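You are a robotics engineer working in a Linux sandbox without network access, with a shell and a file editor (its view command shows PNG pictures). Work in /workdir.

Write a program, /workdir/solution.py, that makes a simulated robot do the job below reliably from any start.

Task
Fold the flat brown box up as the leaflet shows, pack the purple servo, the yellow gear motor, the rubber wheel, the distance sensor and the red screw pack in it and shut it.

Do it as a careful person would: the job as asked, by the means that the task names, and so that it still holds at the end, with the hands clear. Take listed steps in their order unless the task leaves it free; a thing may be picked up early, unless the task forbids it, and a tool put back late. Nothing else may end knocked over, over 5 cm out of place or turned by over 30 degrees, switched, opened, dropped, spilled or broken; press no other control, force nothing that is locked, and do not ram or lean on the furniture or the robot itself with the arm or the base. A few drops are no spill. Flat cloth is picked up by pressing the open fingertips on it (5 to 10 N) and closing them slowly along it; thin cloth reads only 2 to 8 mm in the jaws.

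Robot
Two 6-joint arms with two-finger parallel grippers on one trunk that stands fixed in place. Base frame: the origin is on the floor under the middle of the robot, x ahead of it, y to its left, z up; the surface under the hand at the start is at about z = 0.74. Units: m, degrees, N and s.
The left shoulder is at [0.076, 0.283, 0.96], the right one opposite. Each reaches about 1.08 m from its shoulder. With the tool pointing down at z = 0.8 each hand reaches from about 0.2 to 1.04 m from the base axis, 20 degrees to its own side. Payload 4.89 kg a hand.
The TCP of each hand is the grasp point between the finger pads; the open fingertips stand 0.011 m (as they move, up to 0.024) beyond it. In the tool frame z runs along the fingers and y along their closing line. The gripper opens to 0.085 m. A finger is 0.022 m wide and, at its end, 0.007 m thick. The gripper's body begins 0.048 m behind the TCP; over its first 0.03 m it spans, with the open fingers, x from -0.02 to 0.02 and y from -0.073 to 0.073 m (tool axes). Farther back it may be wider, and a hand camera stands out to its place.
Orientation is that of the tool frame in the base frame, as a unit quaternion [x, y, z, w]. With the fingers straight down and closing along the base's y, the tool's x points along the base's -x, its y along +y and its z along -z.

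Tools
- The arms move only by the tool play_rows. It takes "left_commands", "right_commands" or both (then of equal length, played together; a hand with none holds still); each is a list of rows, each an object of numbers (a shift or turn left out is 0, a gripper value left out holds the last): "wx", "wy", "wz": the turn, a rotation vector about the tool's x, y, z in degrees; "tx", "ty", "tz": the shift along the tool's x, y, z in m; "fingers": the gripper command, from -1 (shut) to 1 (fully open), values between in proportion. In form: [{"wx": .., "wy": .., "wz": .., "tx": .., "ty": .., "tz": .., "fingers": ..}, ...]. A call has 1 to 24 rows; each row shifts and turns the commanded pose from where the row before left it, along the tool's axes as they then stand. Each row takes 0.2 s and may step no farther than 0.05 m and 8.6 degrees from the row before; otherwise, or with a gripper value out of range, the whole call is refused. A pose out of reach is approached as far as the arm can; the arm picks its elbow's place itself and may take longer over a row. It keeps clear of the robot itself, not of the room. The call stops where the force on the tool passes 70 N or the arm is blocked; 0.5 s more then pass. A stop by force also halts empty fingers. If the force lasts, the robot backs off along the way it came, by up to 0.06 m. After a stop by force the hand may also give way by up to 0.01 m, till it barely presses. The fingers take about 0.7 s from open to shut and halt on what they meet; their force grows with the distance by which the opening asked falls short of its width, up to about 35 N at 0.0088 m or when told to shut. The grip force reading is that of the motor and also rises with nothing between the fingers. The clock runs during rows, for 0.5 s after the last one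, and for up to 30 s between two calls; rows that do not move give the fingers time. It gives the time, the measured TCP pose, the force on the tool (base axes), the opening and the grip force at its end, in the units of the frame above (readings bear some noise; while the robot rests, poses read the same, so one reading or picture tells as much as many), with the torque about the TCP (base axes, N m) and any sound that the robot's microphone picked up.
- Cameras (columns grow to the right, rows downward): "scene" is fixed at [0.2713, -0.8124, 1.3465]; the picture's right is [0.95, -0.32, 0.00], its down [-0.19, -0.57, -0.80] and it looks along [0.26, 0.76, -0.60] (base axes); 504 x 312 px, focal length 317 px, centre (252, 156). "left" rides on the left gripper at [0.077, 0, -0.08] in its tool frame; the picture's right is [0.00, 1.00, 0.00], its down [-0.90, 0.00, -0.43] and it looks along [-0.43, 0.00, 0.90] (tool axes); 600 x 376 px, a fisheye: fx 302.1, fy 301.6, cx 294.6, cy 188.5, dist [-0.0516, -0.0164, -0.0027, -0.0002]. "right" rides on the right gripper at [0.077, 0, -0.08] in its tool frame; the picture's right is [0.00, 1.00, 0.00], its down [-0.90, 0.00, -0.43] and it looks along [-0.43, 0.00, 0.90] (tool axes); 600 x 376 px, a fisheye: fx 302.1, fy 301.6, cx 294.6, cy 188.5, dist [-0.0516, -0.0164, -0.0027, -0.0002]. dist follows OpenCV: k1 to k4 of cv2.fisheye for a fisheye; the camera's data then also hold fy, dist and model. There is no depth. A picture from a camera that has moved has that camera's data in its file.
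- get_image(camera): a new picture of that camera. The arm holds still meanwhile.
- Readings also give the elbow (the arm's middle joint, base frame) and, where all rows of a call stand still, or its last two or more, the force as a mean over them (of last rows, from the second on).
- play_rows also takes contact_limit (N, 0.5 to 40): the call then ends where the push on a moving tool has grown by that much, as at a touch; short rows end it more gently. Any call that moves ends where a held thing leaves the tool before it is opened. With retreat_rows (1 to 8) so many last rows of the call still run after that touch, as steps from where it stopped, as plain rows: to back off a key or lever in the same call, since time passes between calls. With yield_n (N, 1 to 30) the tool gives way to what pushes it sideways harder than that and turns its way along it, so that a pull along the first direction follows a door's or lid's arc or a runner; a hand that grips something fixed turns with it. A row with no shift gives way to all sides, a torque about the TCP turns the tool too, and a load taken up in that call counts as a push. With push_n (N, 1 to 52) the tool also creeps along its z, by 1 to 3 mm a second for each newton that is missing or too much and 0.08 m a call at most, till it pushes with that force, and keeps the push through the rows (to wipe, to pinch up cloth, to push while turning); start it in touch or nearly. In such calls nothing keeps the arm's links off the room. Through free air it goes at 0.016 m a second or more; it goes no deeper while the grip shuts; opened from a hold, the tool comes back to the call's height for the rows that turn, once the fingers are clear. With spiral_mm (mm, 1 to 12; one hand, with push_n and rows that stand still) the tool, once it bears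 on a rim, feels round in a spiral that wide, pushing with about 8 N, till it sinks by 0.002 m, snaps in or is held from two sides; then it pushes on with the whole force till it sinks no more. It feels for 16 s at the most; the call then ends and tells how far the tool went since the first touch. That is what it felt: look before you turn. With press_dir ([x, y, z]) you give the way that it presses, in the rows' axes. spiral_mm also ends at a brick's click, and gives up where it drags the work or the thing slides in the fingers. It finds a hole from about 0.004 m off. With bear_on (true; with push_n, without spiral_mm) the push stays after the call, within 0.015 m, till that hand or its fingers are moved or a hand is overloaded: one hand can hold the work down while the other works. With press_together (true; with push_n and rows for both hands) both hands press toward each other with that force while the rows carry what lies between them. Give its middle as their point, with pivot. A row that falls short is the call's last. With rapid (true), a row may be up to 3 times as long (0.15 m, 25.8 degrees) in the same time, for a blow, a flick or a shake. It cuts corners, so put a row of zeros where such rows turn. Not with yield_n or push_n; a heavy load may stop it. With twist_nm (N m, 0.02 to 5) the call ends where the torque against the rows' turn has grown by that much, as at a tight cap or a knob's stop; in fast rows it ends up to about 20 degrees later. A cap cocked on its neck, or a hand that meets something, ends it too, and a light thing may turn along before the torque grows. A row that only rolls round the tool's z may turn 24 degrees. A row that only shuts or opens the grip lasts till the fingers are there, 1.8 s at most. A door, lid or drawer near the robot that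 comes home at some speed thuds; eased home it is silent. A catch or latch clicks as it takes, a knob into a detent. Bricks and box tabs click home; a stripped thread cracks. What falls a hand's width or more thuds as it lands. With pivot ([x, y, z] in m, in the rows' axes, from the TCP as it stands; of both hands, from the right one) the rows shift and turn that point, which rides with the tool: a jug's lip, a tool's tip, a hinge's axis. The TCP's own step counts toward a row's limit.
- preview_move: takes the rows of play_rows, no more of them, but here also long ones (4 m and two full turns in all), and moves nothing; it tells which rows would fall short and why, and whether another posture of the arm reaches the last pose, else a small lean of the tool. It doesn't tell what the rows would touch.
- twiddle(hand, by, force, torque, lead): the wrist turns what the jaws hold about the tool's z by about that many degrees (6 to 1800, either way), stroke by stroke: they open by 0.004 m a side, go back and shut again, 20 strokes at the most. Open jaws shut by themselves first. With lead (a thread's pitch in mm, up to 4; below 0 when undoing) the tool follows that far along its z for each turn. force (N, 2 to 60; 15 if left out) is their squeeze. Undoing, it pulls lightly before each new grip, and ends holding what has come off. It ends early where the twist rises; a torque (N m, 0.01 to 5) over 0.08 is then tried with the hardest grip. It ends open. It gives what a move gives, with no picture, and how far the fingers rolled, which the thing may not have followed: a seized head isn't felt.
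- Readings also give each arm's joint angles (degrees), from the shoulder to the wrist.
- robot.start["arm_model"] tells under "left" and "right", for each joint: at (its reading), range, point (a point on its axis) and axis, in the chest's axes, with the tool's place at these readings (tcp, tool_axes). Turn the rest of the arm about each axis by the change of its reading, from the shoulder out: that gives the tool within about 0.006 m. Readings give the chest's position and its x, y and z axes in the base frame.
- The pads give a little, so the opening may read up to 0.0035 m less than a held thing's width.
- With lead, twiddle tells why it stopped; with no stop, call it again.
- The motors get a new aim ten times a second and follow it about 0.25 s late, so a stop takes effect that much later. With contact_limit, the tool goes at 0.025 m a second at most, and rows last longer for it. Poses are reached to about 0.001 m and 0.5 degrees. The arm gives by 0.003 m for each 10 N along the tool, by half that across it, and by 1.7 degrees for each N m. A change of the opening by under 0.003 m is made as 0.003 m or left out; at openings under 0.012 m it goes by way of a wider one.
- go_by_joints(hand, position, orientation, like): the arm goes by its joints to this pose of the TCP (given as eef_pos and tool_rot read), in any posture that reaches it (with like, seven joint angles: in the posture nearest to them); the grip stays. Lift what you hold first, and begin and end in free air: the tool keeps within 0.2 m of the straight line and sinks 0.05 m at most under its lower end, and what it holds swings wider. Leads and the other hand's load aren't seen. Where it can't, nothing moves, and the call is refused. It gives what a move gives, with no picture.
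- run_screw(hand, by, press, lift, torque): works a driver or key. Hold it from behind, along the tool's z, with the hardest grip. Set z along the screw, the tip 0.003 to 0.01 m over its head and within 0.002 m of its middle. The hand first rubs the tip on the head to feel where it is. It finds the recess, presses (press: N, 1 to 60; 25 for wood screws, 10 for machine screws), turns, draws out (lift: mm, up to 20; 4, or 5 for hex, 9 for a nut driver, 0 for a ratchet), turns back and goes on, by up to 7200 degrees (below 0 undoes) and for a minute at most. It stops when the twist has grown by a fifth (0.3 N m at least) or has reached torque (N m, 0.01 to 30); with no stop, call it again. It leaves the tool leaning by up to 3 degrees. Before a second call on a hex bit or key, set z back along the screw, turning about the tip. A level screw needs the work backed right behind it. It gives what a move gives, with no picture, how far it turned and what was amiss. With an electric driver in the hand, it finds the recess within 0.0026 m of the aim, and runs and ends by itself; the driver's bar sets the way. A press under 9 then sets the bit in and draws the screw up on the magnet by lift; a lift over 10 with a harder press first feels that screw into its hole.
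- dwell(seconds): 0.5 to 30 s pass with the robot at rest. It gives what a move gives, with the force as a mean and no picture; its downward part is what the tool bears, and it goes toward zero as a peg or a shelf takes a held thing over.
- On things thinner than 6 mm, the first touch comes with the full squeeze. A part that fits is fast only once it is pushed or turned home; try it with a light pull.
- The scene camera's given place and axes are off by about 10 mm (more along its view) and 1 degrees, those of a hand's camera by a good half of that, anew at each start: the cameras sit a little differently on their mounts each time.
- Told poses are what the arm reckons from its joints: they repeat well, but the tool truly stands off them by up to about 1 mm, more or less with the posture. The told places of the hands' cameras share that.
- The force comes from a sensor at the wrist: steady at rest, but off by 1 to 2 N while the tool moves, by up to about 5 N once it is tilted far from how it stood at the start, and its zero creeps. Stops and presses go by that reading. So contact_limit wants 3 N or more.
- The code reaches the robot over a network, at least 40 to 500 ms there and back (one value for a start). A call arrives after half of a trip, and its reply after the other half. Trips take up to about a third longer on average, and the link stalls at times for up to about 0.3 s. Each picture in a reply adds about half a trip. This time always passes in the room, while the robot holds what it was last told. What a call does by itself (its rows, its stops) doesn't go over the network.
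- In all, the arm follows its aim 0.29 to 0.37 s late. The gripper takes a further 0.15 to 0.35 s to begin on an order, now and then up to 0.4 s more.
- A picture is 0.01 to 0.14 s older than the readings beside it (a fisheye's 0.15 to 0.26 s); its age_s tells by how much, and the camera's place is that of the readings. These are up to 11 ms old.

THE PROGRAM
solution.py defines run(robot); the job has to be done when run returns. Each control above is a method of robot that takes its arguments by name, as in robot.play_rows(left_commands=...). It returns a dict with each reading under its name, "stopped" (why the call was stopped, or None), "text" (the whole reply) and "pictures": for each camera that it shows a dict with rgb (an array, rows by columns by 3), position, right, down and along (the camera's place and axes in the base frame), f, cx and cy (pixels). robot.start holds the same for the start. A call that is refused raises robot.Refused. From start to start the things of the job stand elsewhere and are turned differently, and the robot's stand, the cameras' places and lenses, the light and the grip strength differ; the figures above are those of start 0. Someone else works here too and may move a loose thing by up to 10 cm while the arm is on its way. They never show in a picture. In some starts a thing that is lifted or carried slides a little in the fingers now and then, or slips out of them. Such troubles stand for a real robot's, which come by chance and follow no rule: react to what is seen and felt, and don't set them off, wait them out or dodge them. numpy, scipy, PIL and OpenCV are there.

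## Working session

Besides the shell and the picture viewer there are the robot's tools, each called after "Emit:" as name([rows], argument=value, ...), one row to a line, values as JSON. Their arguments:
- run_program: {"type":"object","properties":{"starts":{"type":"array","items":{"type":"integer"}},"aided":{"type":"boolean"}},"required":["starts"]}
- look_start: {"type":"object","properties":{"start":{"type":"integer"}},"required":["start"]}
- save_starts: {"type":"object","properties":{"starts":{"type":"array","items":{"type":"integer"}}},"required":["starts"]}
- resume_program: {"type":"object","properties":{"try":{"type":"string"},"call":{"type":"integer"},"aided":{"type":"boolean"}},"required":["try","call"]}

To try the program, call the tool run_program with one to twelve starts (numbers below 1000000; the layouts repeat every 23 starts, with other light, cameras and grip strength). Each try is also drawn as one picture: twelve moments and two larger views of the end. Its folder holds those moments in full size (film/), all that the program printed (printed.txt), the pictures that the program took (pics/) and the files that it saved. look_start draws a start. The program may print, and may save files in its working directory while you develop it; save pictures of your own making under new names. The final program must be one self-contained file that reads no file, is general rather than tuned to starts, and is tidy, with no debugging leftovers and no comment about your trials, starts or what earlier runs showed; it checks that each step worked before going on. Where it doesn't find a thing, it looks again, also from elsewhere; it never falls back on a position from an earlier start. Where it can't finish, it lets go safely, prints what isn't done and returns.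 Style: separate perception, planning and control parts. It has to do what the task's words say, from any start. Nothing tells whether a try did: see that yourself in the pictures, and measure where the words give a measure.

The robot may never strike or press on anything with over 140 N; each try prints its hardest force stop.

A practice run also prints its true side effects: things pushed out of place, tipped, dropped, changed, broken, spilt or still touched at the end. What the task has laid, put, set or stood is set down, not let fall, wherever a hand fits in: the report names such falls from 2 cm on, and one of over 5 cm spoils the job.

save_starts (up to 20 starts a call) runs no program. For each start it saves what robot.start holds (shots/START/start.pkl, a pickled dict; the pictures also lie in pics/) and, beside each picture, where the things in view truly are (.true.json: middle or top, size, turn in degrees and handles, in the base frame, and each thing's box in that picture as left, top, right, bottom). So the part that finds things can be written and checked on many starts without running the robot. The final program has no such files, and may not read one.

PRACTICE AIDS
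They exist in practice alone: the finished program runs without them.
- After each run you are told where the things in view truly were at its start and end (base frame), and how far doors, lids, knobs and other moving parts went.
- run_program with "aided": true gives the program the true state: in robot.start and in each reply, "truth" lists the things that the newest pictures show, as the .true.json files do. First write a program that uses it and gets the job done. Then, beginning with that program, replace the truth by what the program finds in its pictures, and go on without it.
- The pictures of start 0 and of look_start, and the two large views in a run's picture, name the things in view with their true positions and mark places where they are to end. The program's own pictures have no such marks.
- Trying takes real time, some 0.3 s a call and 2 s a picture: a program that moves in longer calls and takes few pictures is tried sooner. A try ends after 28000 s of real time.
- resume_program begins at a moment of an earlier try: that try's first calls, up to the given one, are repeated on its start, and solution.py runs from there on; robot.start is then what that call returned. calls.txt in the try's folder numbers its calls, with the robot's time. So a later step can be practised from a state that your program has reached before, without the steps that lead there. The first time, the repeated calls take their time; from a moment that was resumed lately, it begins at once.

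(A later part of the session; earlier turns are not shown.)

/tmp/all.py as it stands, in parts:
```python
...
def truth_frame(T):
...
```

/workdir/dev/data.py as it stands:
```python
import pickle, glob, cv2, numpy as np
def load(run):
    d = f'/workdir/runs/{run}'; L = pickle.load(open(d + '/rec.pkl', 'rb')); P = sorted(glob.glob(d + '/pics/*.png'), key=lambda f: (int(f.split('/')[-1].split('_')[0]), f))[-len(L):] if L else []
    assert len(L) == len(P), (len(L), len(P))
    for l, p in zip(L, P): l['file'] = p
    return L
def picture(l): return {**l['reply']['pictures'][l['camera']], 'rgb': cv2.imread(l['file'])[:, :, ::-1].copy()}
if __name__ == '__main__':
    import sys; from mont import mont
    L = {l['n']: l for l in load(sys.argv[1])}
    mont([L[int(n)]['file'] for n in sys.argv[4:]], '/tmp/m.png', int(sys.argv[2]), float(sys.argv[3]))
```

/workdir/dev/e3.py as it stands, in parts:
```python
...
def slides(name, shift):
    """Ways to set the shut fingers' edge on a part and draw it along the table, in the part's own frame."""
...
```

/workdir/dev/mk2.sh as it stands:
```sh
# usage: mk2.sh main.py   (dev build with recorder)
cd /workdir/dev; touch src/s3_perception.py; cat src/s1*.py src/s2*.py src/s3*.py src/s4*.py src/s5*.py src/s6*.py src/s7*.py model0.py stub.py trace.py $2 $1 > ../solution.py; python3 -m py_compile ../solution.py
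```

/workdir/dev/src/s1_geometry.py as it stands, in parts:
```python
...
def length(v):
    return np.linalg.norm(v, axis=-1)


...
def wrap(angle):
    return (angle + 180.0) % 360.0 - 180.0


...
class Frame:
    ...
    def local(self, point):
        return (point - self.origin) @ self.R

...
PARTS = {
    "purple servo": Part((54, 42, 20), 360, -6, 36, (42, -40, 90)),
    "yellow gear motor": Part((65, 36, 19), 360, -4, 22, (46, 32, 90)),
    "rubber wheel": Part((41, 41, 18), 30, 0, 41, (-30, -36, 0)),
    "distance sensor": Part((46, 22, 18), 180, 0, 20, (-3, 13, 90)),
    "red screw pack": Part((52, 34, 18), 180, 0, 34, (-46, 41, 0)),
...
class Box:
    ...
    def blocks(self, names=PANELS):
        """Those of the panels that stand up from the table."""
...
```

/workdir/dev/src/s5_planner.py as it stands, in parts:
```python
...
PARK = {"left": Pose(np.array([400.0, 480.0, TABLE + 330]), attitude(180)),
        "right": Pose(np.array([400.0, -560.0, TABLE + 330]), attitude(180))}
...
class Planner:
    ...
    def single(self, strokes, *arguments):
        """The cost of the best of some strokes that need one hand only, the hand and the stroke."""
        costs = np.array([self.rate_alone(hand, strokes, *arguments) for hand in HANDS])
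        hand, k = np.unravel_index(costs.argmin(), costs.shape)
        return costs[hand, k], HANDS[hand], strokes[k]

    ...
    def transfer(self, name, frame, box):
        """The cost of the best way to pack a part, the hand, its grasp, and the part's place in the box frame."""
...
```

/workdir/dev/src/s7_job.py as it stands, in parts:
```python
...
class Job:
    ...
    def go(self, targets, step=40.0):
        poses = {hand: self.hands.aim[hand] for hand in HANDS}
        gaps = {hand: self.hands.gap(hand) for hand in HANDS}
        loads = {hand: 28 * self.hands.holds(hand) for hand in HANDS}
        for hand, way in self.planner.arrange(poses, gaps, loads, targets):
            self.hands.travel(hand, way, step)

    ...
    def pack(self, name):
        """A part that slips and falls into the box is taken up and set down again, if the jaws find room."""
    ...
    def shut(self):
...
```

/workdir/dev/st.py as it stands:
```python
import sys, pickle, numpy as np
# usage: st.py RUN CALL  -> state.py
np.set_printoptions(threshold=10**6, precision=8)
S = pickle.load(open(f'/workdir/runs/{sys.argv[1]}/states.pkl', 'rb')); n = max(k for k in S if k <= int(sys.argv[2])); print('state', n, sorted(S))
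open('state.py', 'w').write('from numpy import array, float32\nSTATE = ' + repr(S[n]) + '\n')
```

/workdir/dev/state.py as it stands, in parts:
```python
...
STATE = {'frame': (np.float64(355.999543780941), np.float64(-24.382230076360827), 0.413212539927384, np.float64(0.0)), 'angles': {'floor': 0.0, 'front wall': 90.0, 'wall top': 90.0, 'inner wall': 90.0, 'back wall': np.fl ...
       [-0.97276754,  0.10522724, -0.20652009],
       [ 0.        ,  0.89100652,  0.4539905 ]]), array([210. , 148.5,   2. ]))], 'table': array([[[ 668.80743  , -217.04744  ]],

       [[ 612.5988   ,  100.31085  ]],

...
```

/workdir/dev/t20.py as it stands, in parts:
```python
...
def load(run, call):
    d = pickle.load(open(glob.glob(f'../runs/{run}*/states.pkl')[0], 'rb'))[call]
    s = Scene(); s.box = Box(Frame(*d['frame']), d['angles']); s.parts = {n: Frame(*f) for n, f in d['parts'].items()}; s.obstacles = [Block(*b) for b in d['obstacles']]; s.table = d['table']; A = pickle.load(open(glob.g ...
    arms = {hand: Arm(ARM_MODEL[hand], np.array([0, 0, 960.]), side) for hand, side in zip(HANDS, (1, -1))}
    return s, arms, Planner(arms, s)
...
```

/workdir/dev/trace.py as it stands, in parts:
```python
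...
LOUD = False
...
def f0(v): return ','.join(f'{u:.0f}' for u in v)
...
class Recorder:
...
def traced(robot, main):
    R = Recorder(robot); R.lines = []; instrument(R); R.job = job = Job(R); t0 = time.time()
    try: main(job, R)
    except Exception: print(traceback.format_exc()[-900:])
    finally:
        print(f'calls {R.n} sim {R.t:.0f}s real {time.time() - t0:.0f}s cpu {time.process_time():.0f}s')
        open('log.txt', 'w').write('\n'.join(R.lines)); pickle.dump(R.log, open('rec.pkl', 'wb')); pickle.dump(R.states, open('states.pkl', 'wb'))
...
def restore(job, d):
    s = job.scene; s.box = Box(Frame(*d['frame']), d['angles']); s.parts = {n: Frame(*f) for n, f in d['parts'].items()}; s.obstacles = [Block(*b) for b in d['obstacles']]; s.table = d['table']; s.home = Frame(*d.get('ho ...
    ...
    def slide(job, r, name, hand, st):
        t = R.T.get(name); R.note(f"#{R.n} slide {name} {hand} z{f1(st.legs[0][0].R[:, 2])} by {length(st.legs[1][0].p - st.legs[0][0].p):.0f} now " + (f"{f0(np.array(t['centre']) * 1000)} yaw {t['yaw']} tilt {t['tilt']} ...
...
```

Emit:
run_program(starts=[303,312,313,314,315,316,317,318,319,320,321,322], aided=true)

```text
start 303: the program ran to its end; ended at 1220 s after 546 calls; force stops 0; side effects: none; picture: runs/074_start303/film.png
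truly, at the start (base frame, m): flat brown box middle [0.739, -0.155, 0.741], turned 168.0 degrees; purple servo middle [0.604, 0.093, 0.75], turned -44.0 degrees; flat brown box inside top [0.738, -0.157, 0.743], turned 168.0 degrees; yellow gear motor middle [0.983, -0.015, 0.749], turned 12.0 degrees; rubber wheel middle [0.709, 0.099, 0.749], turned -69.0 degrees; distance sensor middle [0.938, -0.117, 0.749], turned -22.0 degrees; red screw pack middle [0.782, 0.116, 0.749], turned -60.0 degrees; flat brown box right back ear middle [0.604, -0.241, 0.741], turned to 0.0 degrees (shut 90.0, open 0.0); flat brown box back wall middle [0.714, -0.266, 0.741], turned to -0.0 degrees (shut 90.0, open 0.0); flat brown box right side middle [0.628, -0.131, 0.741], turned to -0.0 degrees (shut 90.0, open 0.0); flat brown box right lid wing middle [0.59, -0.353, 0.741], turned to 0.0 degrees (shut 90.0, open 0.0); flat brown box lid middle [0.691, -0.371, 0.741], turned to 0.0 degrees (shut 90.0, open 0.0); flat brown box left back ear middle [0.825, -0.29, 0.741], turned to 0.0 degrees (shut 90.0, open 0.0); flat brown box left lid wing middle [0.79, -0.397, 0.741], turned to 0.0 degrees (shut 90.0, open 0.0); flat brown box left side middle [0.849, -0.18, 0.741], turned to -0.0 degrees (shut 90.0, open 0.0); flat brown box right front ear middle [0.652, -0.021, 0.741], turned to -0.0 degrees (shut 90.0, open 0.0)
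truly, at the end (base frame, m): 
truly, parts that move: flat brown box right back ear turns from 90 (shut) to 0 (open) degrees: 0 at the start, -73.5 to 168 on the way, 89.8 at the end; flat brown box back wall turns from 90 (shut) to 0 (open) degrees: -0 at the start, -0.2 to 90.5 on the way, 90.3 at the end; flat brown box right side turns from 90 (shut) to 0 (open) degrees: -0 at the start, -0 to 160.5 on the way, 89.3 at the end; flat brown box right lid wing turns from 90 (shut) to 0 (open) degrees: 0 at the start, 0 to 169.5 on the way, 89.3 at the end; flat brown box lid turns from 90 (shut) to 0 (open) degrees: 0 at the start, -0.3 to 90.8 on the way, 90.8 at the end; flat brown box left back ear turns from 90 (shut) to 0 (open) degrees: 0 at the start, -34.3 to 169.2 on the way, 89.8 at the end; flat brown box left lid wing turns from 90 (shut) to 0 (open) degrees: 0 at the start, 0 to 172 on the way, 90.9 at the end; flat brown box left side turns from 90 (shut) to 0 (open) degrees: -0 at the start, -0 to 149.6 on the way, 89.3 at the end
#32 box moved 2 e6.6,-0.9,-0.2
#32 66s @739,-155,-12 e0.5,0.8,-0.0 leaf 1076,-285,872 notruth ser -1,0,0 mot 3,2,3 whe -2,0,0 sen 2,3,-0 pac -2,2,2
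#94 drag left 0,-40,0
#502 box moved 14 e0.2,2.2,0.3
#507 box moved 13 e0.5,3.8,0.4
#536 box moved 19 e0.8,0.2,0.3
The box is folded, packed and shut.
calls 546 sim 1220s real 1475s cpu 48s

start 312: the program ran to its end; ended at 1098 s after 547 calls; force stops 0; side effects: none; picture: runs/074_start312/film.png
truly, at the start (base frame, m): flat brown box middle [0.47, -0.079, 0.741], turned 175.0 degrees; purple servo middle [0.475, 0.191, 0.75], turned 64.0 degrees; flat brown box inside top [0.47, -0.081, 0.743], turned 175.0 degrees; yellow gear motor middle [0.332, 0.11, 0.749], turned -148.0 degrees; rubber wheel middle [0.554, 0.172, 0.749], turned -102.0 degrees; distance sensor middle [0.689, 0.067, 0.749], turned -23.0 degrees; red screw pack middle [0.647, 0.138, 0.749], turned -177.0 degrees; flat brown box left back ear middle [0.572, -0.202, 0.741], turned to 0.0 degrees (shut 90.0, open 0.0); flat brown box back wall middle [0.46, -0.192, 0.741], turned to -0.0 degrees (shut 90.0, open 0.0); flat brown box left lid wing middle [0.551, -0.312, 0.741], turned to 0.0 degrees (shut 90.0, open 0.0); flat brown box lid middle [0.45, -0.299, 0.741], turned to 0.0 degrees (shut 90.0, open 0.0); flat brown box left side middle [0.583, -0.09, 0.741], turned to -0.0 degrees (shut 90.0, open 0.0); box leaflet middle [0.742, -0.321, 0.873], turned -90.0 degrees; flat brown box right back ear middle [0.347, -0.181, 0.741], turned to 0.0 degrees (shut 90.0, open 0.0); flat brown box right lid wing middle [0.347, -0.293, 0.741], turned to 0.0 degrees (shut 90.0, open 0.0); flat brown box right side middle [0.357, -0.069, 0.741], turned to -0.0 degrees (shut 90.0, open 0.0)
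truly, at the end (base frame, m): 
truly, parts that move: flat brown box left back ear turns from 90 (shut) to 0 (open) degrees: 0 at the start, -34.1 to 169.3 on the way, 89.8 at the end; flat brown box back wall turns from 90 (shut) to 0 (open) degrees: -0 at the start, -0.2 to 90.5 on the way, 90.3 at the end; flat brown box left lid wing turns from 90 (shut) to 0 (open) degrees: 0 at the start, 0 to 171.3 on the way, 89.8 at the end; flat brown box lid turns from 90 (shut) to 0 (open) degrees: 0 at the start, -0.2 to 90.6 on the way, 90.6 at the end; flat brown box left side turns from 90 (shut) to 0 (open) degrees: -0 at the start, -0 to 149.6 on the way, 89.3 at the end; flat brown box right back ear turns from 90 (shut) to 0 (open) degrees: 0 at the start, -72 to 170.3 on the way, 89.8 at the end; flat brown box right lid wing turns from 90 (shut) to 0 (open) degrees: 0 at the start, 0 to 168.2 on the way, 88 at the end; flat brown box right side turns from 90 (shut) to 0 (open) degrees: -0 at the start, -0 to 160.3 on the way, 89.4 at the end
#36 65s @470,-79,-5 e0.4,0.4,-0.0 leaf 4,14,0 ser 2,0,0 mot 1,-1,4 whe -2,-0,0 sen 2,4,-1 pac -2,-2,2
#80 slip
#426 TROUBLE the yellow gear motor is not in the jaws
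#537 box moved 18 e1.5,-1.0,0.3
The box is folded, packed and shut.
calls 547 sim 1098s real 1383s cpu 59s

start 313: the program ran to its end; ended at 1042 s after 515 calls; force stops 0; side effects: none; picture: runs/074_start313/film.png
truly, at the start (base frame, m): flat brown box middle [0.484, -0.104, 0.741], turned -171.0 degrees; purple servo middle [0.376, 0.144, 0.75], turned -121.0 degrees; flat brown box inside top [0.484, -0.106, 0.743], turned -171.0 degrees; yellow gear motor middle [0.446, 0.158, 0.749], turned -82.0 degrees; rubber wheel middle [0.663, 0.051, 0.749], turned 17.0 degrees; distance sensor middle [0.721, -0.106, 0.749], turned -45.0 degrees; red screw pack middle [0.563, 0.155, 0.749], turned 103.0 degrees; flat brown box left back ear middle [0.613, -0.197, 0.741], turned to 0.0 degrees (shut 90.0, open 0.0); flat brown box back wall middle [0.502, -0.216, 0.741], turned to -0.0 degrees (shut 90.0, open 0.0); flat brown box left side middle [0.596, -0.086, 0.741], turned to -0.0 degrees (shut 90.0, open 0.0); flat brown box left lid wing middle [0.621, -0.309, 0.741], turned to 0.0 degrees (shut 90.0, open 0.0); flat brown box lid middle [0.519, -0.322, 0.741], turned to 0.0 degrees (shut 90.0, open 0.0); flat brown box right back ear middle [0.39, -0.233, 0.741], turned to 0.0 degrees (shut 90.0, open 0.0); flat brown box left front ear middle [0.577, 0.025, 0.741], turned to -0.0 degrees (shut 90.0, open 0.0); box leaflet middle [0.797, -0.369, 0.873], turned -87.0 degrees; flat brown box right side middle [0.372, -0.122, 0.741], turned to -0.0 degrees (shut 90.0, open 0.0)
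truly, at the end (base frame, m): 
truly, parts that move: flat brown box left back ear turns from 90 (shut) to 0 (open) degrees: 0 at the start, -37.3 to 167.7 on the way, 90 at the end; flat brown box back wall turns from 90 (shut) to 0 (open) degrees: -0 at the start, -0.2 to 90.5 on the way, 90.3 at the end; flat brown box left side turns from 90 (shut) to 0 (open) degrees: -0 at the start, -0 to 150.6 on the way, 89.4 at the end; flat brown box left lid wing turns from 90 (shut) to 0 (open) degrees: 0 at the start, 0 to 172 on the way, 90.5 at the end; flat brown box lid turns from 90 (shut) to 0 (open) degrees: 0 at the start, -0.2 to 91.4 on the way, 91.4 at the end; flat brown box right back ear turns from 90 (shut) to 0 (open) degrees: 0 at the start, -77.3 to 168.4 on the way, 89.8 at the end; flat brown box left front ear turns from 90 (shut) to 0 (open) degrees: -0 at the start, -37.4 to 144.4 on the way, 89.6 at the end; flat brown box right side turns from 90 (shut) to 0 (open) degrees: -0 at the start, -0 to 161.3 on the way, 89.4 at the end
#34 box moved 2 e4.8,-4.1,-0.2
#34 63s @484,-105,9 e0.5,-1.1,-0.1 leaf 4,8,0 ser -1,-1,1 mot -0,1,1 whe 2,-1,0 sen 2,3,0 pac 0,-1,0
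#505 box moved 18 e1.9,-1.2,-0.3
The box is folded, packed and shut.
calls 515 sim 1042s real 1404s cpu 52s

start 314: the program ran to its end; ended at 1156 s after 564 calls; force stops 0; side effects: none; picture: runs/074_start314/film.png
truly, at the start (base frame, m): flat brown box middle [0.4, -0.164, 0.741], turned -179.0 degrees; purple servo middle [0.257, 0.113, 0.75], turned -67.0 degrees; flat brown box inside top [0.4, -0.166, 0.743], turned -179.0 degrees; yellow gear motor middle [0.647, 0.106, 0.749], turned 78.0 degrees; rubber wheel middle [0.453, 0.15, 0.749], turned -132.0 degrees; distance sensor middle [0.577, 0.147, 0.749], turned -40.0 degrees; red screw pack middle [0.64, -0.045, 0.749], turned 106.0 degrees; door lever middle [0.922, 0.411, 1.021], turned to -0.0 degrees (shut 0.0, open 40.0); flat brown box left side middle [0.514, -0.163, 0.741], turned to -0.0 degrees (shut 90.0, open 0.0); flat brown box left back ear middle [0.515, -0.275, 0.741], turned to 0.0 degrees (shut 90.0, open 0.0); box leaflet middle [0.724, -0.359, 0.873], turned -77.0 degrees; flat brown box back wall middle [0.402, -0.278, 0.741], turned to -0.0 degrees (shut 90.0, open 0.0); flat brown box left front ear middle [0.512, -0.05, 0.741], turned to -0.0 degrees (shut 90.0, open 0.0); flat brown box left lid wing middle [0.506, -0.388, 0.741], turned to 0.0 degrees (shut 90.0, open 0.0); flat brown box front wall middle [0.399, -0.051, 0.741], turned to -0.0 degrees (shut 90.0, open 0.0); flat brown box wall top middle [0.398, -0.021, 0.741], turned to -0.0 degrees (shut 90.0, open 0.0)
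truly, at the end (base frame, m): 
truly, parts that move: door lever turns from 0 (shut) to 40 (open) degrees: -0 at the start, -0 to -0 on the way, -0 at the end; flat brown box left side turns from 90 (shut) to 0 (open) degrees: -0 at the start, -0 to 150.7 on the way, 89.3 at the end; flat brown box left back ear turns from 90 (shut) to 0 (open) degrees: 0 at the start, -38.1 to 167.9 on the way, 89.8 at the end; flat brown box back wall turns from 90 (shut) to 0 (open) degrees: -0 at the start, -0.2 to 90.5 on the way, 90.3 at the end; flat brown box left front ear turns from 90 (shut) to 0 (open) degrees: -0 at the start, -38.2 to 140.4 on the way, 89.6 at the end; flat brown box left lid wing turns from 90 (shut) to 0 (open) degrees: 0 at the start, 0 to 169.9 on the way, 88.2 at the end; flat brown box front wall turns from 90 (shut) to 0 (open) degrees: -0 at the start, -0 to 90.2 on the way, 89.5 at the end; flat brown box wall top turns from 90 (shut) to 0 (open) degrees: -0 at the start, -0 to 124.6 on the way, 82.2 at the end
#36 box moved 2 e-0.4,-5.7,-0.2
#36 65s @400,-164,1 e-0.6,0.2,-0.2 leaf 1,-1,0 ser -2,-2,-5 mot 2,-1,0 whe -2,-1,0 sen 0,2,-0 pac 0,-1,0
#294 slip
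#324 drag left 80,40,0
#476 TROUBLE the distance sensor is not in the jaws
#555 box moved 16 e0.5,-0.1,0.1
The box is folded, packed and shut.
calls 564 sim 1156s real 1614s cpu 102s

start 315: the program ran to its end; ended at 1169 s after 565 calls; force stops 0; side effects: none; picture: runs/074_start315/film.png
truly, at the start (base frame, m): flat brown box middle [0.444, -0.041, 0.741], turned 166.0 degrees; purple servo middle [0.425, 0.252, 0.75], turned -133.0 degrees; flat brown box inside top [0.444, -0.043, 0.743], turned 166.0 degrees; yellow gear motor middle [0.648, 0.013, 0.749], turned 12.0 degrees; rubber wheel middle [0.683, 0.082, 0.749], turned 46.0 degrees; distance sensor middle [0.77, 0.067, 0.749], turned 134.0 degrees; red screw pack middle [0.664, 0.211, 0.749], turned 32.0 degrees; flat brown box left back ear middle [0.528, -0.177, 0.741], turned to 0.0 degrees (shut 90.0, open 0.0); flat brown box left side middle [0.554, -0.068, 0.741], turned to -0.0 degrees (shut 90.0, open 0.0); flat brown box back wall middle [0.418, -0.152, 0.741], turned to -0.0 degrees (shut 90.0, open 0.0); flat brown box left lid wing middle [0.492, -0.284, 0.741], turned to 0.0 degrees (shut 90.0, open 0.0); flat brown box left front ear middle [0.58, 0.042, 0.741], turned to -0.0 degrees (shut 90.0, open 0.0); flat brown box lid middle [0.393, -0.257, 0.741], turned to 0.0 degrees (shut 90.0, open 0.0); box leaflet middle [0.813, -0.274, 0.873], turned -96.0 degrees; flat brown box front wall middle [0.471, 0.069, 0.741], turned to -0.0 degrees (shut 90.0, open 0.0); flat brown box right back ear middle [0.308, -0.124, 0.741], turned to 0.0 degrees (shut 90.0, open 0.0)
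truly, at the end (base frame, m): 
truly, parts that move: flat brown box left back ear turns from 90 (shut) to 0 (open) degrees: 0 at the start, -40 to 168.7 on the way, 89.7 at the end; flat brown box left side turns from 90 (shut) to 0 (open) degrees: -0 at the start, -0 to 151.2 on the way, 89.4 at the end; flat brown box back wall turns from 90 (shut) to 0 (open) degrees: -0 at the start, -0.2 to 90.5 on the way, 89.9 at the end; flat brown box left lid wing turns from 90 (shut) to 0 (open) degrees: 0 at the start, 0 to 172 on the way, 90 at the end; flat brown box left front ear turns from 90 (shut) to 0 (open) degrees: -0 at the start, -40 to 143.9 on the way, 89.6 at the end; flat brown box lid turns from 90 (shut) to 0 (open) degrees: 0 at the start, -0.2 to 91.7 on the way, 91.7 at the end; flat brown box front wall turns from 90 (shut) to 0 (open) degrees: -0 at the start, -0 to 91.4 on the way, 89.5 at the end; flat brown box right back ear turns from 90 (shut) to 0 (open) degrees: 0 at the start, -75 to 169.6 on the way, 90 at the end
#34 box moved 3 e4.8,1.9,0.1
#34 63s @445,-42,-14 e0.7,0.0,0.1 leaf 5,10,0 ser -2,-1,-0 mot 1,0,2 whe 2,-2,0 sen -2,-4,1 pac 2,-0,-0
#102 drag left -25,-0,0
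#428 TROUBLE the purple servo is not in the jaws
#555 box moved 16 e0.3,-2.2,0.1
The box is folded, packed and shut.
calls 565 sim 1169s real 1445s cpu 66s

start 316: the program ran to its end; ended at 1101 s after 547 calls; force stops 0; side effects: none; picture: runs/074_start316/film.png
truly, at the start (base frame, m): flat brown box middle [0.369, -0.162, 0.741], turned 167.0 degrees; purple servo middle [0.266, 0.148, 0.75], turned 18.0 degrees; flat brown box inside top [0.368, -0.164, 0.743], turned 167.0 degrees; yellow gear motor middle [0.259, 0.062, 0.749], turned 152.0 degrees; rubber wheel middle [0.687, 0.069, 0.749], turned 57.0 degrees; distance sensor middle [0.59, -0.072, 0.749], turned -54.0 degrees; red screw pack middle [0.501, 0.164, 0.749], turned -111.0 degrees; box leaflet middle [0.686, -0.358, 0.873], turned -76.0 degrees; flat brown box left back ear middle [0.453, -0.298, 0.741], turned to 0.0 degrees (shut 90.0, open 0.0); flat brown box left side middle [0.479, -0.188, 0.741], turned to -0.0 degrees (shut 90.0, open 0.0); flat brown box left lid wing middle [0.416, -0.404, 0.741], turned to 0.0 degrees (shut 90.0, open 0.0); flat brown box inner wall middle [0.409, 0.006, 0.741], turned to -0.0 degrees (shut 90.0, open 0.0); flat brown box back wall middle [0.342, -0.272, 0.741], turned to -0.0 degrees (shut 90.0, open 0.0); flat brown box wall top middle [0.402, -0.023, 0.741], turned to -0.0 degrees (shut 90.0, open 0.0); flat brown box left front ear middle [0.505, -0.079, 0.741], turned to -0.0 degrees (shut 90.0, open 0.0); flat brown box lid middle [0.317, -0.377, 0.741], turned to 0.0 degrees (shut 90.0, open 0.0)
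truly, at the end (base frame, m): box leaflet middle [0.686, -0.358, 0.873], turned -76.0 degrees
truly, parts that move: flat brown box left back ear turns from 90 (shut) to 0 (open) degrees: 0 at the start, -43.1 to 170 on the way, 89.7 at the end; flat brown box left side turns from 90 (shut) to 0 (open) degrees: -0 at the start, -0 to 152.1 on the way, 89.3 at the end; flat brown box left lid wing turns from 90 (shut) to 0 (open) degrees: 0 at the start, 0 to 169.1 on the way, 88.4 at the end; flat brown box inner wall turns from 90 (shut) to 0 (open) degrees: -0 at the start, -0 to 109.4 on the way, 95.4 at the end; flat brown box back wall turns from 90 (shut) to 0 (open) degrees: -0 at the start, -0.2 to 90.5 on the way, 87.6 at the end; flat brown box wall top turns from 90 (shut) to 0 (open) degrees: -0 at the start, -0 to 127.7 on the way, 83.7 at the end; flat brown box left front ear turns from 90 (shut) to 0 (open) degrees: -0 at the start, -43.1 to 144 on the way, 89.6 at the end; flat brown box lid turns from 90 (shut) to 0 (open) degrees: 0 at the start, -0.3 to 92.1 on the way, 92.1 at the end
#32 58s @369,-162,-13 e-0.5,0.2,-0.0 leaf -2,11,0 ser -1,2,0 mot 3,-1,-5 whe 2,-1,0 sen 0,2,0 pac -3,-0,0
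#286 box moved 1 e4.3,1.6,3.6
#286 drag left 25,0,0
#327 box moved 3 e3.3,26.4,2.8
#327 drag left 25,120,0
#537 box moved 16 e-0.2,-1.0,0.3
The box is folded, packed and shut.
calls 547 sim 1101s real 1489s cpu 110s

start 317: the program ran to its end; ended at 1241 s after 567 calls; force stops 0; side effects: none; picture: runs/074_start317/film.png
truly, at the start (base frame, m): flat brown box middle [0.651, -0.154, 0.741], turned -103.0 degrees; purple servo middle [0.424, 0.001, 0.75], turned 129.0 degrees; flat brown box inside top [0.653, -0.155, 0.743], turned -103.0 degrees; yellow gear motor middle [0.506, 0.108, 0.749], turned -153.0 degrees; rubber wheel middle [0.387, -0.052, 0.749], turned -146.0 degrees; distance sensor middle [0.634, 0.138, 0.749], turned -124.0 degrees; red screw pack middle [0.571, 0.218, 0.749], turned 144.0 degrees; flat brown box right back ear middle [0.735, -0.29, 0.741], turned to 0.0 degrees (shut 90.0, open 0.0); door lever middle [0.644, 0.66, 1.021], turned to -0.0 degrees (shut 0.0, open 40.0); flat brown box right side middle [0.626, -0.265, 0.741], turned to -0.0 degrees (shut 90.0, open 0.0); flat brown box back wall middle [0.762, -0.18, 0.741], turned to -0.0 degrees (shut 90.0, open 0.0); flat brown box right lid wing middle [0.847, -0.305, 0.741], turned to 0.0 degrees (shut 90.0, open 0.0); flat brown box lid middle [0.867, -0.205, 0.741], turned to 0.0 degrees (shut 90.0, open 0.0); flat brown box right front ear middle [0.516, -0.239, 0.741], turned to -0.0 degrees (shut 90.0, open 0.0); flat brown box front wall middle [0.541, -0.129, 0.741], turned to -0.0 degrees (shut 90.0, open 0.0); flat brown box left back ear middle [0.787, -0.07, 0.741], turned to 0.0 degrees (shut 90.0, open 0.0)
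truly, at the end (base frame, m): door middle [0.44, 0.864, 0.999], turned to 0.0 degrees (shut 0.0, open 100.0)
truly, parts that move: flat brown box right back ear turns from 90 (shut) to 0 (open) degrees: 0 at the start, -55.9 to 168.4 on the way, 89.8 at the end; door lever turns from 0 (shut) to 40 (open) degrees: -0 at the start, -0 to -0 on the way, -0 at the end; flat brown box right side turns from 90 (shut) to 0 (open) degrees: -0 at the start, -0 to 155.6 on the way, 89.3 at the end; flat brown box back wall turns from 90 (shut) to 0 (open) degrees: -0 at the start, -0.2 to 90.5 on the way, 90.3 at the end; flat brown box right lid wing turns from 90 (shut) to 0 (open) degrees: 0 at the start, 0 to 171.7 on the way, 90.3 at the end; flat brown box lid turns from 90 (shut) to 0 (open) degrees: 0 at the start, 0 to 90.8 on the way, 90.8 at the end; flat brown box right front ear turns from 90 (shut) to 0 (open) degrees: -0 at the start, -55.9 to 142.7 on the way, 89.6 at the end; flat brown box front wall turns from 90 (shut) to 0 (open) degrees: -0 at the start, -0 to 90.4 on the way, 89.5 at the end
#35 box moved 2 e-5.1,-7.0,-0.2
#35 80s @651,-156,77 e-1.2,-0.3,-0.2 leaf 938,4,872 notruth ser 2,1,-3 mot 0,-1,2 whe 1,-1,0 sen -1,-1,-0 pac 1,-1,0
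#298 drag left -25,40,0
#384 drag left 25,40,-20
#420 drag left 50,-0,-10
#460 see purple servo -5.0,-0.2,-1.0
#558 box moved 15 e-0.3,-1.4,-0.1
The box is folded, packed and shut.
calls 567 sim 1241s real 1486s cpu 54s

start 318: the program ran to its end; ended at 1177 s after 558 calls; force stops 0; side effects: none; picture: runs/074_start318/film.png
truly, at the start (base frame, m): flat brown box middle [0.395, -0.163, 0.741], turned 166.0 degrees; purple servo middle [0.494, 0.146, 0.75], turned 19.0 degrees; flat brown box inside top [0.395, -0.164, 0.743], turned 166.0 degrees; yellow gear motor middle [0.368, 0.157, 0.749], turned -20.0 degrees; rubber wheel middle [0.646, 0.122, 0.749], turned -114.0 degrees; distance sensor middle [0.566, 0.162, 0.749], turned 142.0 degrees; red screw pack middle [0.5, 0.071, 0.749], turned -171.0 degrees; door lever middle [0.922, 0.411, 1.021], turned to -0.0 degrees (shut 0.0, open 40.0); box leaflet middle [0.637, -0.346, 0.873], turned -95.0 degrees; flat brown box left side middle [0.505, -0.189, 0.741], turned to -0.0 degrees (shut 90.0, open 0.0); flat brown box left front ear middle [0.532, -0.08, 0.741], turned to -0.0 degrees (shut 90.0, open 0.0); flat brown box left back ear middle [0.479, -0.299, 0.741], turned to 0.0 degrees (shut 90.0, open 0.0); flat brown box front wall middle [0.422, -0.053, 0.741], turned to -0.0 degrees (shut 90.0, open 0.0); flat brown box back wall middle [0.369, -0.273, 0.741], turned to -0.0 degrees (shut 90.0, open 0.0); flat brown box wall top middle [0.429, -0.024, 0.741], turned to -0.0 degrees (shut 90.0, open 0.0); flat brown box inner wall middle [0.436, 0.005, 0.741], turned to -0.0 degrees (shut 90.0, open 0.0)
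truly, at the end (base frame, m): box leaflet middle [0.637, -0.346, 0.873], turned -95.0 degrees
truly, parts that move: door lever turns from 0 (shut) to 40 (open) degrees: -0 at the start, -0 to -0 on the way, -0 at the end; flat brown box left side turns from 90 (shut) to 0 (open) degrees: -0 at the start, -0 to 152.2 on the way, 89.5 at the end; flat brown box left front ear turns from 90 (shut) to 0 (open) degrees: -0 at the start, -43.3 to 145.9 on the way, 89.6 at the end; flat brown box left back ear turns from 90 (shut) to 0 (open) degrees: 0 at the start, -43.3 to 172 on the way, 89.8 at the end; flat brown box front wall turns from 90 (shut) to 0 (open) degrees: -0 at the start, -0 to 89.9 on the way, 89.5 at the end; flat brown box back wall turns from 90 (shut) to 0 (open) degrees: -0 at the start, -0.3 to 90.5 on the way, 90.3 at the end; flat brown box wall top turns from 90 (shut) to 0 (open) degrees: -0 at the start, -0 to 126.2 on the way, 83 at the end; flat brown box inner wall turns from 90 (shut) to 0 (open) degrees: -0 at the start, -0 to 108.1 on the way, 96.1 at the end
#32 59s @397,-163,-14 e1.6,0.2,0.1 leaf 4,7,0 ser 2,-1,-1 mot 1,2,-1 whe -2,2,0 sen -2,-3,0 pac -2,-1,0
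#71 drag right -25,-0,0
#333 box moved 2 e14.4,20.6,9.7
#333 drag left 80,80,0
#548 box moved 16 e1.8,0.1,0.1
The box is folded, packed and shut.
calls 558 sim 1177s real 1568s cpu 143s

start 319: the program ran to its end; ended at 1296 s after 560 calls; force stops 0; side effects: none; picture: runs/074_start319/film.png
truly, at the start (base frame, m): flat brown box middle [0.414, -0.138, 0.741], turned 165.0 degrees; purple servo middle [0.328, 0.112, 0.75], turned 115.0 degrees; flat brown box inside top [0.414, -0.14, 0.743], turned 165.0 degrees; yellow gear motor middle [0.633, 0.139, 0.749], turned -6.0 degrees; rubber wheel middle [0.65, 0.042, 0.749], turned 78.0 degrees; distance sensor middle [0.507, 0.106, 0.749], turned -4.0 degrees; red screw pack middle [0.431, 0.125, 0.749], turned -164.0 degrees; box leaflet middle [0.754, -0.295, 0.873], turned -80.0 degrees; flat brown box inner wall middle [0.459, 0.029, 0.741], turned to -0.0 degrees (shut 90.0, open 0.0); flat brown box wall top middle [0.451, 0.0, 0.741], turned to -0.0 degrees (shut 90.0, open 0.0); flat brown box left back ear middle [0.495, -0.276, 0.741], turned to 0.0 degrees (shut 90.0, open 0.0); flat brown box front wall middle [0.443, -0.029, 0.741], turned to -0.0 degrees (shut 90.0, open 0.0); flat brown box left side middle [0.524, -0.167, 0.741], turned to -0.0 degrees (shut 90.0, open 0.0); flat brown box left front ear middle [0.552, -0.058, 0.741], turned to -0.0 degrees (shut 90.0, open 0.0); flat brown box right front ear middle [0.334, 0.0, 0.741], turned to -0.0 degrees (shut 90.0, open 0.0); flat brown box left lid wing middle [0.456, -0.382, 0.741], turned to 0.0 degrees (shut 90.0, open 0.0)
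truly, at the end (base frame, m): 
truly, parts that move: flat brown box inner wall turns from 90 (shut) to 0 (open) degrees: -0 at the start, -0 to 108.9 on the way, 96.7 at the end; flat brown box wall top turns from 90 (shut) to 0 (open) degrees: -0 at the start, -0 to 127.7 on the way, 82.5 at the end; flat brown box left back ear turns from 90 (shut) to 0 (open) degrees: 0 at the start, -49.5 to 169.5 on the way, 89.8 at the end; flat brown box front wall turns from 90 (shut) to 0 (open) degrees: -0 at the start, -0 to 90 on the way, 89.5 at the end; flat brown box left side turns from 90 (shut) to 0 (open) degrees: -0 at the start, -0 to 153.9 on the way, 89.4 at the end; flat brown box left front ear turns from 90 (shut) to 0 (open) degrees: -0 at the start, -49.5 to 142 on the way, 89.6 at the end; flat brown box right front ear turns from 90 (shut) to 0 (open) degrees: -0 at the start, -71.3 to 144.8 on the way, 89.6 at the end; flat brown box left lid wing turns from 90 (shut) to 0 (open) degrees: 0 at the start, 0 to 170.1 on the way, 89.9 at the end
#35 70s @414,-138,-15 e-0.0,0.0,-0.1 leaf 1,12,0 ser 1,0,-1 mot 1,2,-2 whe 1,-0,0 sen 0,1,-0 pac 0,-1,0
#317 box moved 1 e3.4,17.6,3.1
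#317 drag left 25,80,0
#455 TROUBLE the left hand did not arrive
#550 box moved 18 e2.0,-0.2,0.2
The box is folded, packed and shut.
calls 560 sim 1296s real 1662s cpu 95s

start 320: the program ran to its end; ended at 1273 s after 556 calls; force stops 0; side effects: none; picture: runs/074_start320/film.png
truly, at the start (base frame, m): flat brown box middle [0.482, -0.203, 0.741], turned -173.0 degrees; purple servo middle [0.432, 0.091, 0.75], turned -166.0 degrees; flat brown box inside top [0.482, -0.204, 0.743], turned -173.0 degrees; yellow gear motor middle [0.67, 0.01, 0.749], turned -45.0 degrees; rubber wheel middle [0.608, 0.229, 0.749], turned -177.0 degrees; distance sensor middle [0.529, 0.066, 0.749], turned -101.0 degrees; red screw pack middle [0.58, 0.146, 0.749], turned 147.0 degrees; box leaflet middle [0.77, -0.306, 0.873], turned -101.0 degrees; flat brown box left side middle [0.594, -0.189, 0.741], turned to -0.0 degrees (shut 90.0, open 0.0); flat brown box left back ear middle [0.607, -0.301, 0.741], turned to 0.0 degrees (shut 90.0, open 0.0); flat brown box back wall middle [0.495, -0.315, 0.741], turned to -0.0 degrees (shut 90.0, open 0.0); flat brown box left front ear middle [0.58, -0.077, 0.741], turned to -0.0 degrees (shut 90.0, open 0.0); flat brown box front wall middle [0.468, -0.09, 0.741], turned to -0.0 degrees (shut 90.0, open 0.0); flat brown box left lid wing middle [0.61, -0.413, 0.741], turned to 0.0 degrees (shut 90.0, open 0.0); flat brown box lid middle [0.508, -0.422, 0.741], turned to 0.0 degrees (shut 90.0, open 0.0); flat brown box right side middle [0.369, -0.216, 0.741], turned to -0.0 degrees (shut 90.0, open 0.0)
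truly, at the end (base frame, m): 
truly, parts that move: flat brown box left side turns from 90 (shut) to 0 (open) degrees: -0 at the start, -0 to 152.2 on the way, 89.4 at the end; flat brown box left back ear turns from 90 (shut) to 0 (open) degrees: 0 at the start, -43.1 to 170.8 on the way, 90 at the end; flat brown box back wall turns from 90 (shut) to 0 (open) degrees: -0 at the start, -0.2 to 90.5 on the way, 90.3 at the end; flat brown box left front ear turns from 90 (shut) to 0 (open) degrees: -0 at the start, -43.1 to 145 on the way, 89.6 at the end; flat brown box front wall turns from 90 (shut) to 0 (open) degrees: -0 at the start, -0 to 90.7 on the way, 89.5 at the end; flat brown box left lid wing turns from 90 (shut) to 0 (open) degrees: 0 at the start, 0 to 168.7 on the way, 89.2 at the end; flat brown box lid turns from 90 (shut) to 0 (open) degrees: 0 at the start, -0.3 to 91.4 on the way, 91.4 at the end; flat brown box right side turns from 90 (shut) to 0 (open) degrees: -0 at the start, -0 to 152.1 on the way, 89.4 at the end
#34 71s @482,-203,7 e-0.0,-0.2,-0.0 leaf 4,2,0 ser 0,-2,-0 mot 1,1,0 whe -1,-3,0 sen -2,0,-1 pac 1,-1,0
#290 drag left -25,-0,0
#307 slip
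#335 drag left 50,40,0
#546 box moved 17 e0.6,-1.5,0.1
The box is folded, packed and shut.
calls 556 sim 1273s real 1687s cpu 92s

start 321: the program ran to its end; ended at 1100 s after 554 calls; force stops 0; side effects: none; picture: runs/074_start321/film.png
truly, at the start (base frame, m): flat brown box middle [0.443, -0.217, 0.741], turned -159.0 degrees; purple servo middle [0.295, -0.002, 0.75], turned -138.0 degrees; flat brown box inside top [0.444, -0.218, 0.743], turned -159.0 degrees; yellow gear motor middle [0.431, 0.053, 0.749], turned 179.0 degrees; rubber wheel middle [0.675, 0.075, 0.749], turned 85.0 degrees; distance sensor middle [0.661, -0.182, 0.749], turned -77.0 degrees; red screw pack middle [0.701, -0.094, 0.749], turned 68.0 degrees; flat brown box left lid wing middle [0.619, -0.39, 0.741], turned to 0.0 degrees (shut 90.0, open 0.0); box leaflet middle [0.768, -0.496, 0.873], turned -89.0 degrees; flat brown box left back ear middle [0.589, -0.281, 0.741], turned to 0.0 degrees (shut 90.0, open 0.0); flat brown box left front ear middle [0.508, -0.071, 0.741], turned to -0.0 degrees (shut 90.0, open 0.0); flat brown box lid middle [0.522, -0.423, 0.741], turned to 0.0 degrees (shut 90.0, open 0.0); flat brown box back wall middle [0.484, -0.322, 0.741], turned to -0.0 degrees (shut 90.0, open 0.0); flat brown box lid flap middle [0.559, -0.52, 0.741], turned to 0.0 degrees (shut 90.0, open 0.0); flat brown box inner wall middle [0.381, -0.056, 0.741], turned to -0.0 degrees (shut 90.0, open 0.0); flat brown box left side middle [0.549, -0.176, 0.741], turned to -0.0 degrees (shut 90.0, open 0.0)
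truly, at the end (base frame, m): 
truly, parts that move: flat brown box left lid wing turns from 90 (shut) to 0 (open) degrees: 0 at the start, 0 to 167.4 on the way, 88 at the end; flat brown box left back ear turns from 90 (shut) to 0 (open) degrees: 0 at the start, -41 to 168.9 on the way, 90 at the end; flat brown box left front ear turns from 90 (shut) to 0 (open) degrees: -0 at the start, -41 to 142.4 on the way, 89.6 at the end; flat brown box lid turns from 90 (shut) to 0 (open) degrees: 0 at the start, -0.2 to 90.8 on the way, 90.8 at the end; flat brown box back wall turns from 90 (shut) to 0 (open) degrees: -0 at the start, -0.2 to 90.5 on the way, 90.4 at the end; flat brown box lid flap turns from 90 (shut) to 0 (open) degrees: 0 at the start, 0 to 134.8 on the way, 89.5 at the end; flat brown box inner wall turns from 90 (shut) to 0 (open) degrees: -0 at the start, -0 to 107.5 on the way, 96.9 at the end; flat brown box left side turns from 90 (shut) to 0 (open) degrees: -0 at the start, -0 to 151.5 on the way, 89.3 at the end
#32 59s @442,-217,21 e-1.1,-0.1,0.0 leaf -1,13,0 ser 1,-2,2 mot 1,-1,-0 whe 2,0,0 sen -1,1,-1 pac 0,-1,-0
#294 slip
#322 drag left 50,80,0
#452 TROUBLE the rubber wheel is not in the jaws
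#545 box moved 19 e-0.4,-0.8,-0.1
The box is folded, packed and shut.
calls 554 sim 1100s real 1564s cpu 94s

start 322: the program ran to its end; ended at 1052 s after 535 calls; force stops 0; side effects: none; picture: runs/074_start322/film.png
truly, at the start (base frame, m): flat brown box middle [0.423, -0.108, 0.741], turned 172.0 degrees; purple servo middle [0.495, 0.162, 0.75], turned 114.0 degrees; flat brown box inside top [0.423, -0.11, 0.743], turned 172.0 degrees; yellow gear motor middle [0.727, 0.214, 0.749], turned 131.0 degrees; rubber wheel middle [0.597, 0.21, 0.749], turned 67.0 degrees; distance sensor middle [0.707, 0.032, 0.749], turned -121.0 degrees; red screw pack middle [0.629, -0.004, 0.749], turned 67.0 degrees; flat brown box left side middle [0.535, -0.124, 0.741], turned to -0.0 degrees (shut 90.0, open 0.0); flat brown box left back ear middle [0.519, -0.235, 0.741], turned to 0.0 degrees (shut 90.0, open 0.0); flat brown box back wall middle [0.407, -0.221, 0.741], turned to -0.0 degrees (shut 90.0, open 0.0); flat brown box left front ear middle [0.551, -0.013, 0.741], turned to -0.0 degrees (shut 90.0, open 0.0); flat brown box left lid wing middle [0.494, -0.345, 0.741], turned to 0.0 degrees (shut 90.0, open 0.0); flat brown box front wall middle [0.439, 0.004, 0.741], turned to -0.0 degrees (shut 90.0, open 0.0); box leaflet middle [0.817, -0.257, 0.873], turned -87.0 degrees; flat brown box lid middle [0.392, -0.327, 0.741], turned to 0.0 degrees (shut 90.0, open 0.0); flat brown box wall top middle [0.443, 0.033, 0.741], turned to -0.0 degrees (shut 90.0, open 0.0)
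truly, at the end (base frame, m): 
truly, parts that move: flat brown box left side turns from 90 (shut) to 0 (open) degrees: -0 at the start, -0 to 150.9 on the way, 89.3 at the end; flat brown box left back ear turns from 90 (shut) to 0 (open) degrees: 0 at the start, -38.6 to 166.9 on the way, 89.6 at the end; flat brown box back wall turns from 90 (shut) to 0 (open) degrees: -0 at the start, -0.2 to 90.5 on the way, 90.1 at the end; flat brown box left front ear turns from 90 (shut) to 0 (open) degrees: -0 at the start, -38.7 to 145 on the way, 89.6 at the end; flat brown box left lid wing turns from 90 (shut) to 0 (open) degrees: 0 at the start, 0 to 168.9 on the way, 88.2 at the end; flat brown box front wall turns from 90 (shut) to 0 (open) degrees: -0 at the start, -0 to 91.4 on the way, 89.5 at the end; flat brown box lid turns from 90 (shut) to 0 (open) degrees: 0 at the start, -0.3 to 90.4 on the way, 90.4 at the end; flat brown box wall top turns from 90 (shut) to 0 (open) degrees: -0 at the start, -0 to 129 on the way, 83.6 at the end
#34 60s @423,-110,-8 e0.1,-1.4,-0.1 leaf 1,9,0 ser -1,-1,0 mot -2,-2,2 whe 0,-0,0 sen -1,3,1 pac -1,-2,-1
#319 box moved 1 e3.9,8.0,3.4
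#319 drag left 25,40,0
#525 box moved 16 e1.8,-2.0,0.1
The box is folded, packed and shut.
calls 535 sim 1052s real 1356s cpu 77s
```

```bash
cd /workdir/dev; export OMP_NUM_THREADS=1; ./lg 074_start319 440 492 170; cat > t36.py <<'EOF'
from off import *
for f in sorted(glob.glob('../runs/0[67]*/rec.pkl')):
    run=f.split('/')[2]; L=pickle.load(open(f,'rb')); last={}; T={}
    for l in L:
        tr=l['reply'].get('truth',[]); T.update({t['name']:t for t in tr})
        for t in tr:
            n=t['name']
            if n in PARTS:
                c=np.array(t['centre'])*1000
                if n in last and c[2]<753 and last[n][0][2]<751.5 and length(c-last[n][0])>8:
                    F=truth_frame(T); 
                    if F and np.abs(F.local(c)[:2]).max()>80 and np.abs(F.local(last[n][0])[:2]).max()>80:
                        near=min(length(c-np.array(u['centre'])*1000) for m,u in T.items() if m in PARTS and m!=n)
                        print(run,l['n'],n.split()[-1],last[n][0][:2],'by',(c-last[n][0])[:2],round(length(c-last[n][0])),'turn',round(wrap(t['yaw']-last[n][1])),'box',F.local(c)[:2].round(),'near',round(near))
                last[n]=(c,t['yaw'])
EOF
python3 t36.py
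```

```text
#440 box moved 4 e0.1,1.0,-0.1
  441 r 2r 46.1,26.9,99.9 F -1,-0,1 g21.9 
  442 r 23r 45.6,27.6,11.5 F -0,-0,1 g21.9 
  443 r 7r 45.8,27.6,8.5 F -0,0,2 g21.9 stopped in row 7 (right hand): the force on the tool changed by as much as was asked; the commanded pose now lies on the row's lin
  444 r 1r 45.7,27.6,8.6 F -1,-0,2 g30.8 
  445 r 6r 45.7,27.6,129.8 F -1,-0,1 g30.8 
#446 see yellow gear motor 0.7,-0.1,0.0
#446 1037s motor r off -2,2 z3 yaw 0 tilt 0
  447 l 22r 174.2,150.0,129.3 F 1,1,0 g44.9 
  448 r 21r 84.7,-496.6,330.1 F -0,-0,1 g30.8 
  449 l 1r 174.3,149.9,129.3 F 1,1,-0 g59.7 
#450 see rubber wheel -0.4,0.1,0.0
  451 l 4r 173.0,148.7,61.8 F 1,1,-0 g59.7 
  452 l 9r 173.3,148.5,3.0 F 1,1,0 g59.7 
  453 l 1r 173.5,148.4,3.4 F 1,1,0 g41.7 
  454 l 5r 173.4,148.6,100.0 F 1,0,-1 g41.7 
  455 l 15r -30.1,-35.6,100.2 F 1,1,-0 g30.4 heard: thud stopped in row 15 (left hand): the held thing left the tool; the commanded pose is now the measured one
#455 TROUBLE the left hand did not arrive
  456 l 3r -30.5,-35.8,130.0 F 1,1,-1 g0.0 
  458 l 24r -73.3,167.7,275.6 F 1,0,-1 g0.0 
  459 l 10r -88.9,243.6,330.3 F 1,0,-0 g0.0 
  460 r 6r 63.2,-337.0,329.6 F 0,-1,1 g30.8 
  463 l 6r 66.6,201.4,330.3 F 1,1,-0 g0.0 
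  464 r 6r 163.7,-165.7,329.7 F -0,-1,1 g30.8 
#466 box moved 5 e-0.6,0.1,0.0
  467 l 24r -22.5,-10.9,152.1 F 1,1,0 g0.0 
  468 l 4r -33.4,-37.2,130.1 F 1,0,0 g0.0 
  469 r 10r 88.4,-495.9,330.2 F -0,-1,1 g30.8 
  470 l 1r -33.5,-37.1,130.0 F 1,1,0 g60.4 
#471 see rubber wheel 0.3,-0.8,0.0
  472 l 4r -32.2,-37.9,61.5 F 1,1,-0 g60.4 
  473 l 8r -31.9,-37.8,6.0 F 1,0,-0 g60.4 
  474 l 1r -32.1,-37.8,6.3 F 1,0,-0 g42.0 
  475 l 5r -32.6,-38.0,99.9 F 1,1,-0 g42.0 
  476 l 7r -30.1,-35.5,99.3 F 1,-0,-0 g42.0 
#479 box moved 1 e-0.1,-0.5,-0.3
  480 l 2r -29.8,-36.5,100.7 F 1,1,-0 g42.0 
  481 l 24r -29.9,-36.4,10.5 F 1,0,0 g42.0 
  482 l 7r -29.4,-36.4,6.3 F 1,0,0 g42.0 stopped in row 7 (left hand): the force on the tool changed by as much as was asked; the commanded pose now lies on the row's lin
  483 l 1r -29.4,-36.4,6.3 F 1,0,0 g51.2 
  484 l 6r -29.1,-36.6,129.6 F 2,0,-1 g51.2 
#485 see rubber wheel 1.2,-0.9,0.0
#485 1130s wheel l off -1,-1 z3 yaw -31 tilt 0
  486 l 7r 12.5,175.3,129.9 F 1,0,-0 g51.2 
  487 r 3r 88.6,-494.7,330.2 F 1,-0,1 g30.8 
  488 l 1r 12.4,175.1,129.8 F 1,0,0 g60.4 
#489 see distance sensor -1.3,-0.6,-0.5
  490 l 4r 12.6,175.4,62.4 F 1,0,0 g60.4 
  491 l 9r 12.9,175.3,5.4 F 1,0,0 g60.4 
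  492 l 1r 13.1,175.5,6.1 F 1,0,3 g15.6 
062_start149 492 servo [317. 118.] by [-49. -81.] 95 turn 0 box [-96. 201.] near 215
068_start153 544 pack [640. -45.] by [ 98. -13.] 99 turn 24 box [294.  45.] near 248
069_start240 491 sensor [527. 188.] by [ -6. -66.] 66 turn 2 box [110. 159.] near 94
069_start240 509 sensor [521. 122.] by [-34. -39.] 52 turn 73 box [ 77. 120.] near 92
069_start245 478 sensor [577. 147.] by [ -3. -95.] 95 turn -11 box [107. 157.] near 117
071_start240 37 sensor [239. 152.] by [ 97. -56.] 112 turn -175 box [-75. 130.] near 153
074_start312 429 motor [332. 110.] by [-23. -61.] 65 turn 4 box [-155.  111.] near 244
074_start314 479 sensor [577. 147.] by [-48.  30.] 57 turn -4 box [ 57. 289.] near 248
074_start315 430 servo [425. 252.] by [-85.  10.] 86 turn 4 box [-126.  278.] near 328
074_start321 455 wheel [675.  75.] by [ 66. -39.] 77 turn 12 box [329.  30.] near 136
```

```bash
cd /workdir/dev; export OMP_NUM_THREADS=1; python3 st.py 074_start303 420; ./lg 074_start303 405 440 100 | grep '#'; cat > m_x.py <<'EOF'
def main(job, R):
    global LOUD; LOUD = True
    restore(job, STATE)
    def force(name, shift, pick=None):
        F = job.scene.parts[name]; st = slides(name, F.R.T @ np.array([*shift, 0.]))
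        if pick: st = [s for s in st if abs(s.cost - pick / 20) < .01]
        c, hand, stroke = job.planner.single(st, F, job.scene.box.blocks(), False, name)
        print(name, f0(F.origin[:2]), round(F.angle), 'want', shift, 'cost', round(float(c), 1))
        if c < np.inf: job.slide(name, hand, stroke)
    force('yellow gear motor', (40, 25))
    print(job.planner.transfer('yellow gear motor', job.scene.parts['yellow gear motor'], job.scene.box)[0])
    force('purple servo', (-20, 70), 10); force('rubber wheel', (0, 70), 30); force('red screw pack', (60, 30), 45); force('distance sensor', (-30, 60))
    for n in PARTS: job.pack(n)
    job.shut(); job.go(PARK)
def run(robot): traced(robot, main)
EOF
```

```text
state 419 [32, 56, 79, 114, 134, 153, 172, 195, 218, 249, 269, 288, 311, 334, 358, 378, 399, 419, 436, 454, 476, 495, 536]
#413 box moved 1 e0.1,1.4,-0.1
#419 see purple servo -0.0,-0.5,0.0
#419 933s servo r off -3,1 z3 yaw -1 tilt 0
#423 see yellow gear motor 0.2,0.2,0.0
#431 box moved 6 e0.5,0.6,-0.2
#436 see yellow gear motor 0.0,-1.0,0.0
#436 969s motor r off -0,-0 z3 yaw 1 tilt 0
#440 see rubber wheel -0.2,0.8,0.0
```

```bash
cd /workdir/dev; export OMP_NUM_THREADS=1; python3 st.py 074_start303 399; sh mk2.sh m_x.py state.py; sed -n 398,400p ../runs/074_start303/calls.txt
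```

```text
state 399 [32, 56, 79, 114, 134, 153, 172, 195, 218, 249, 269, 288, 311, 334, 358, 378, 399, 419, 436, 454, 476, 495, 536]
398 878.4 s get_image
399 878.9 s get_image
400 885.6 s play_rows
```

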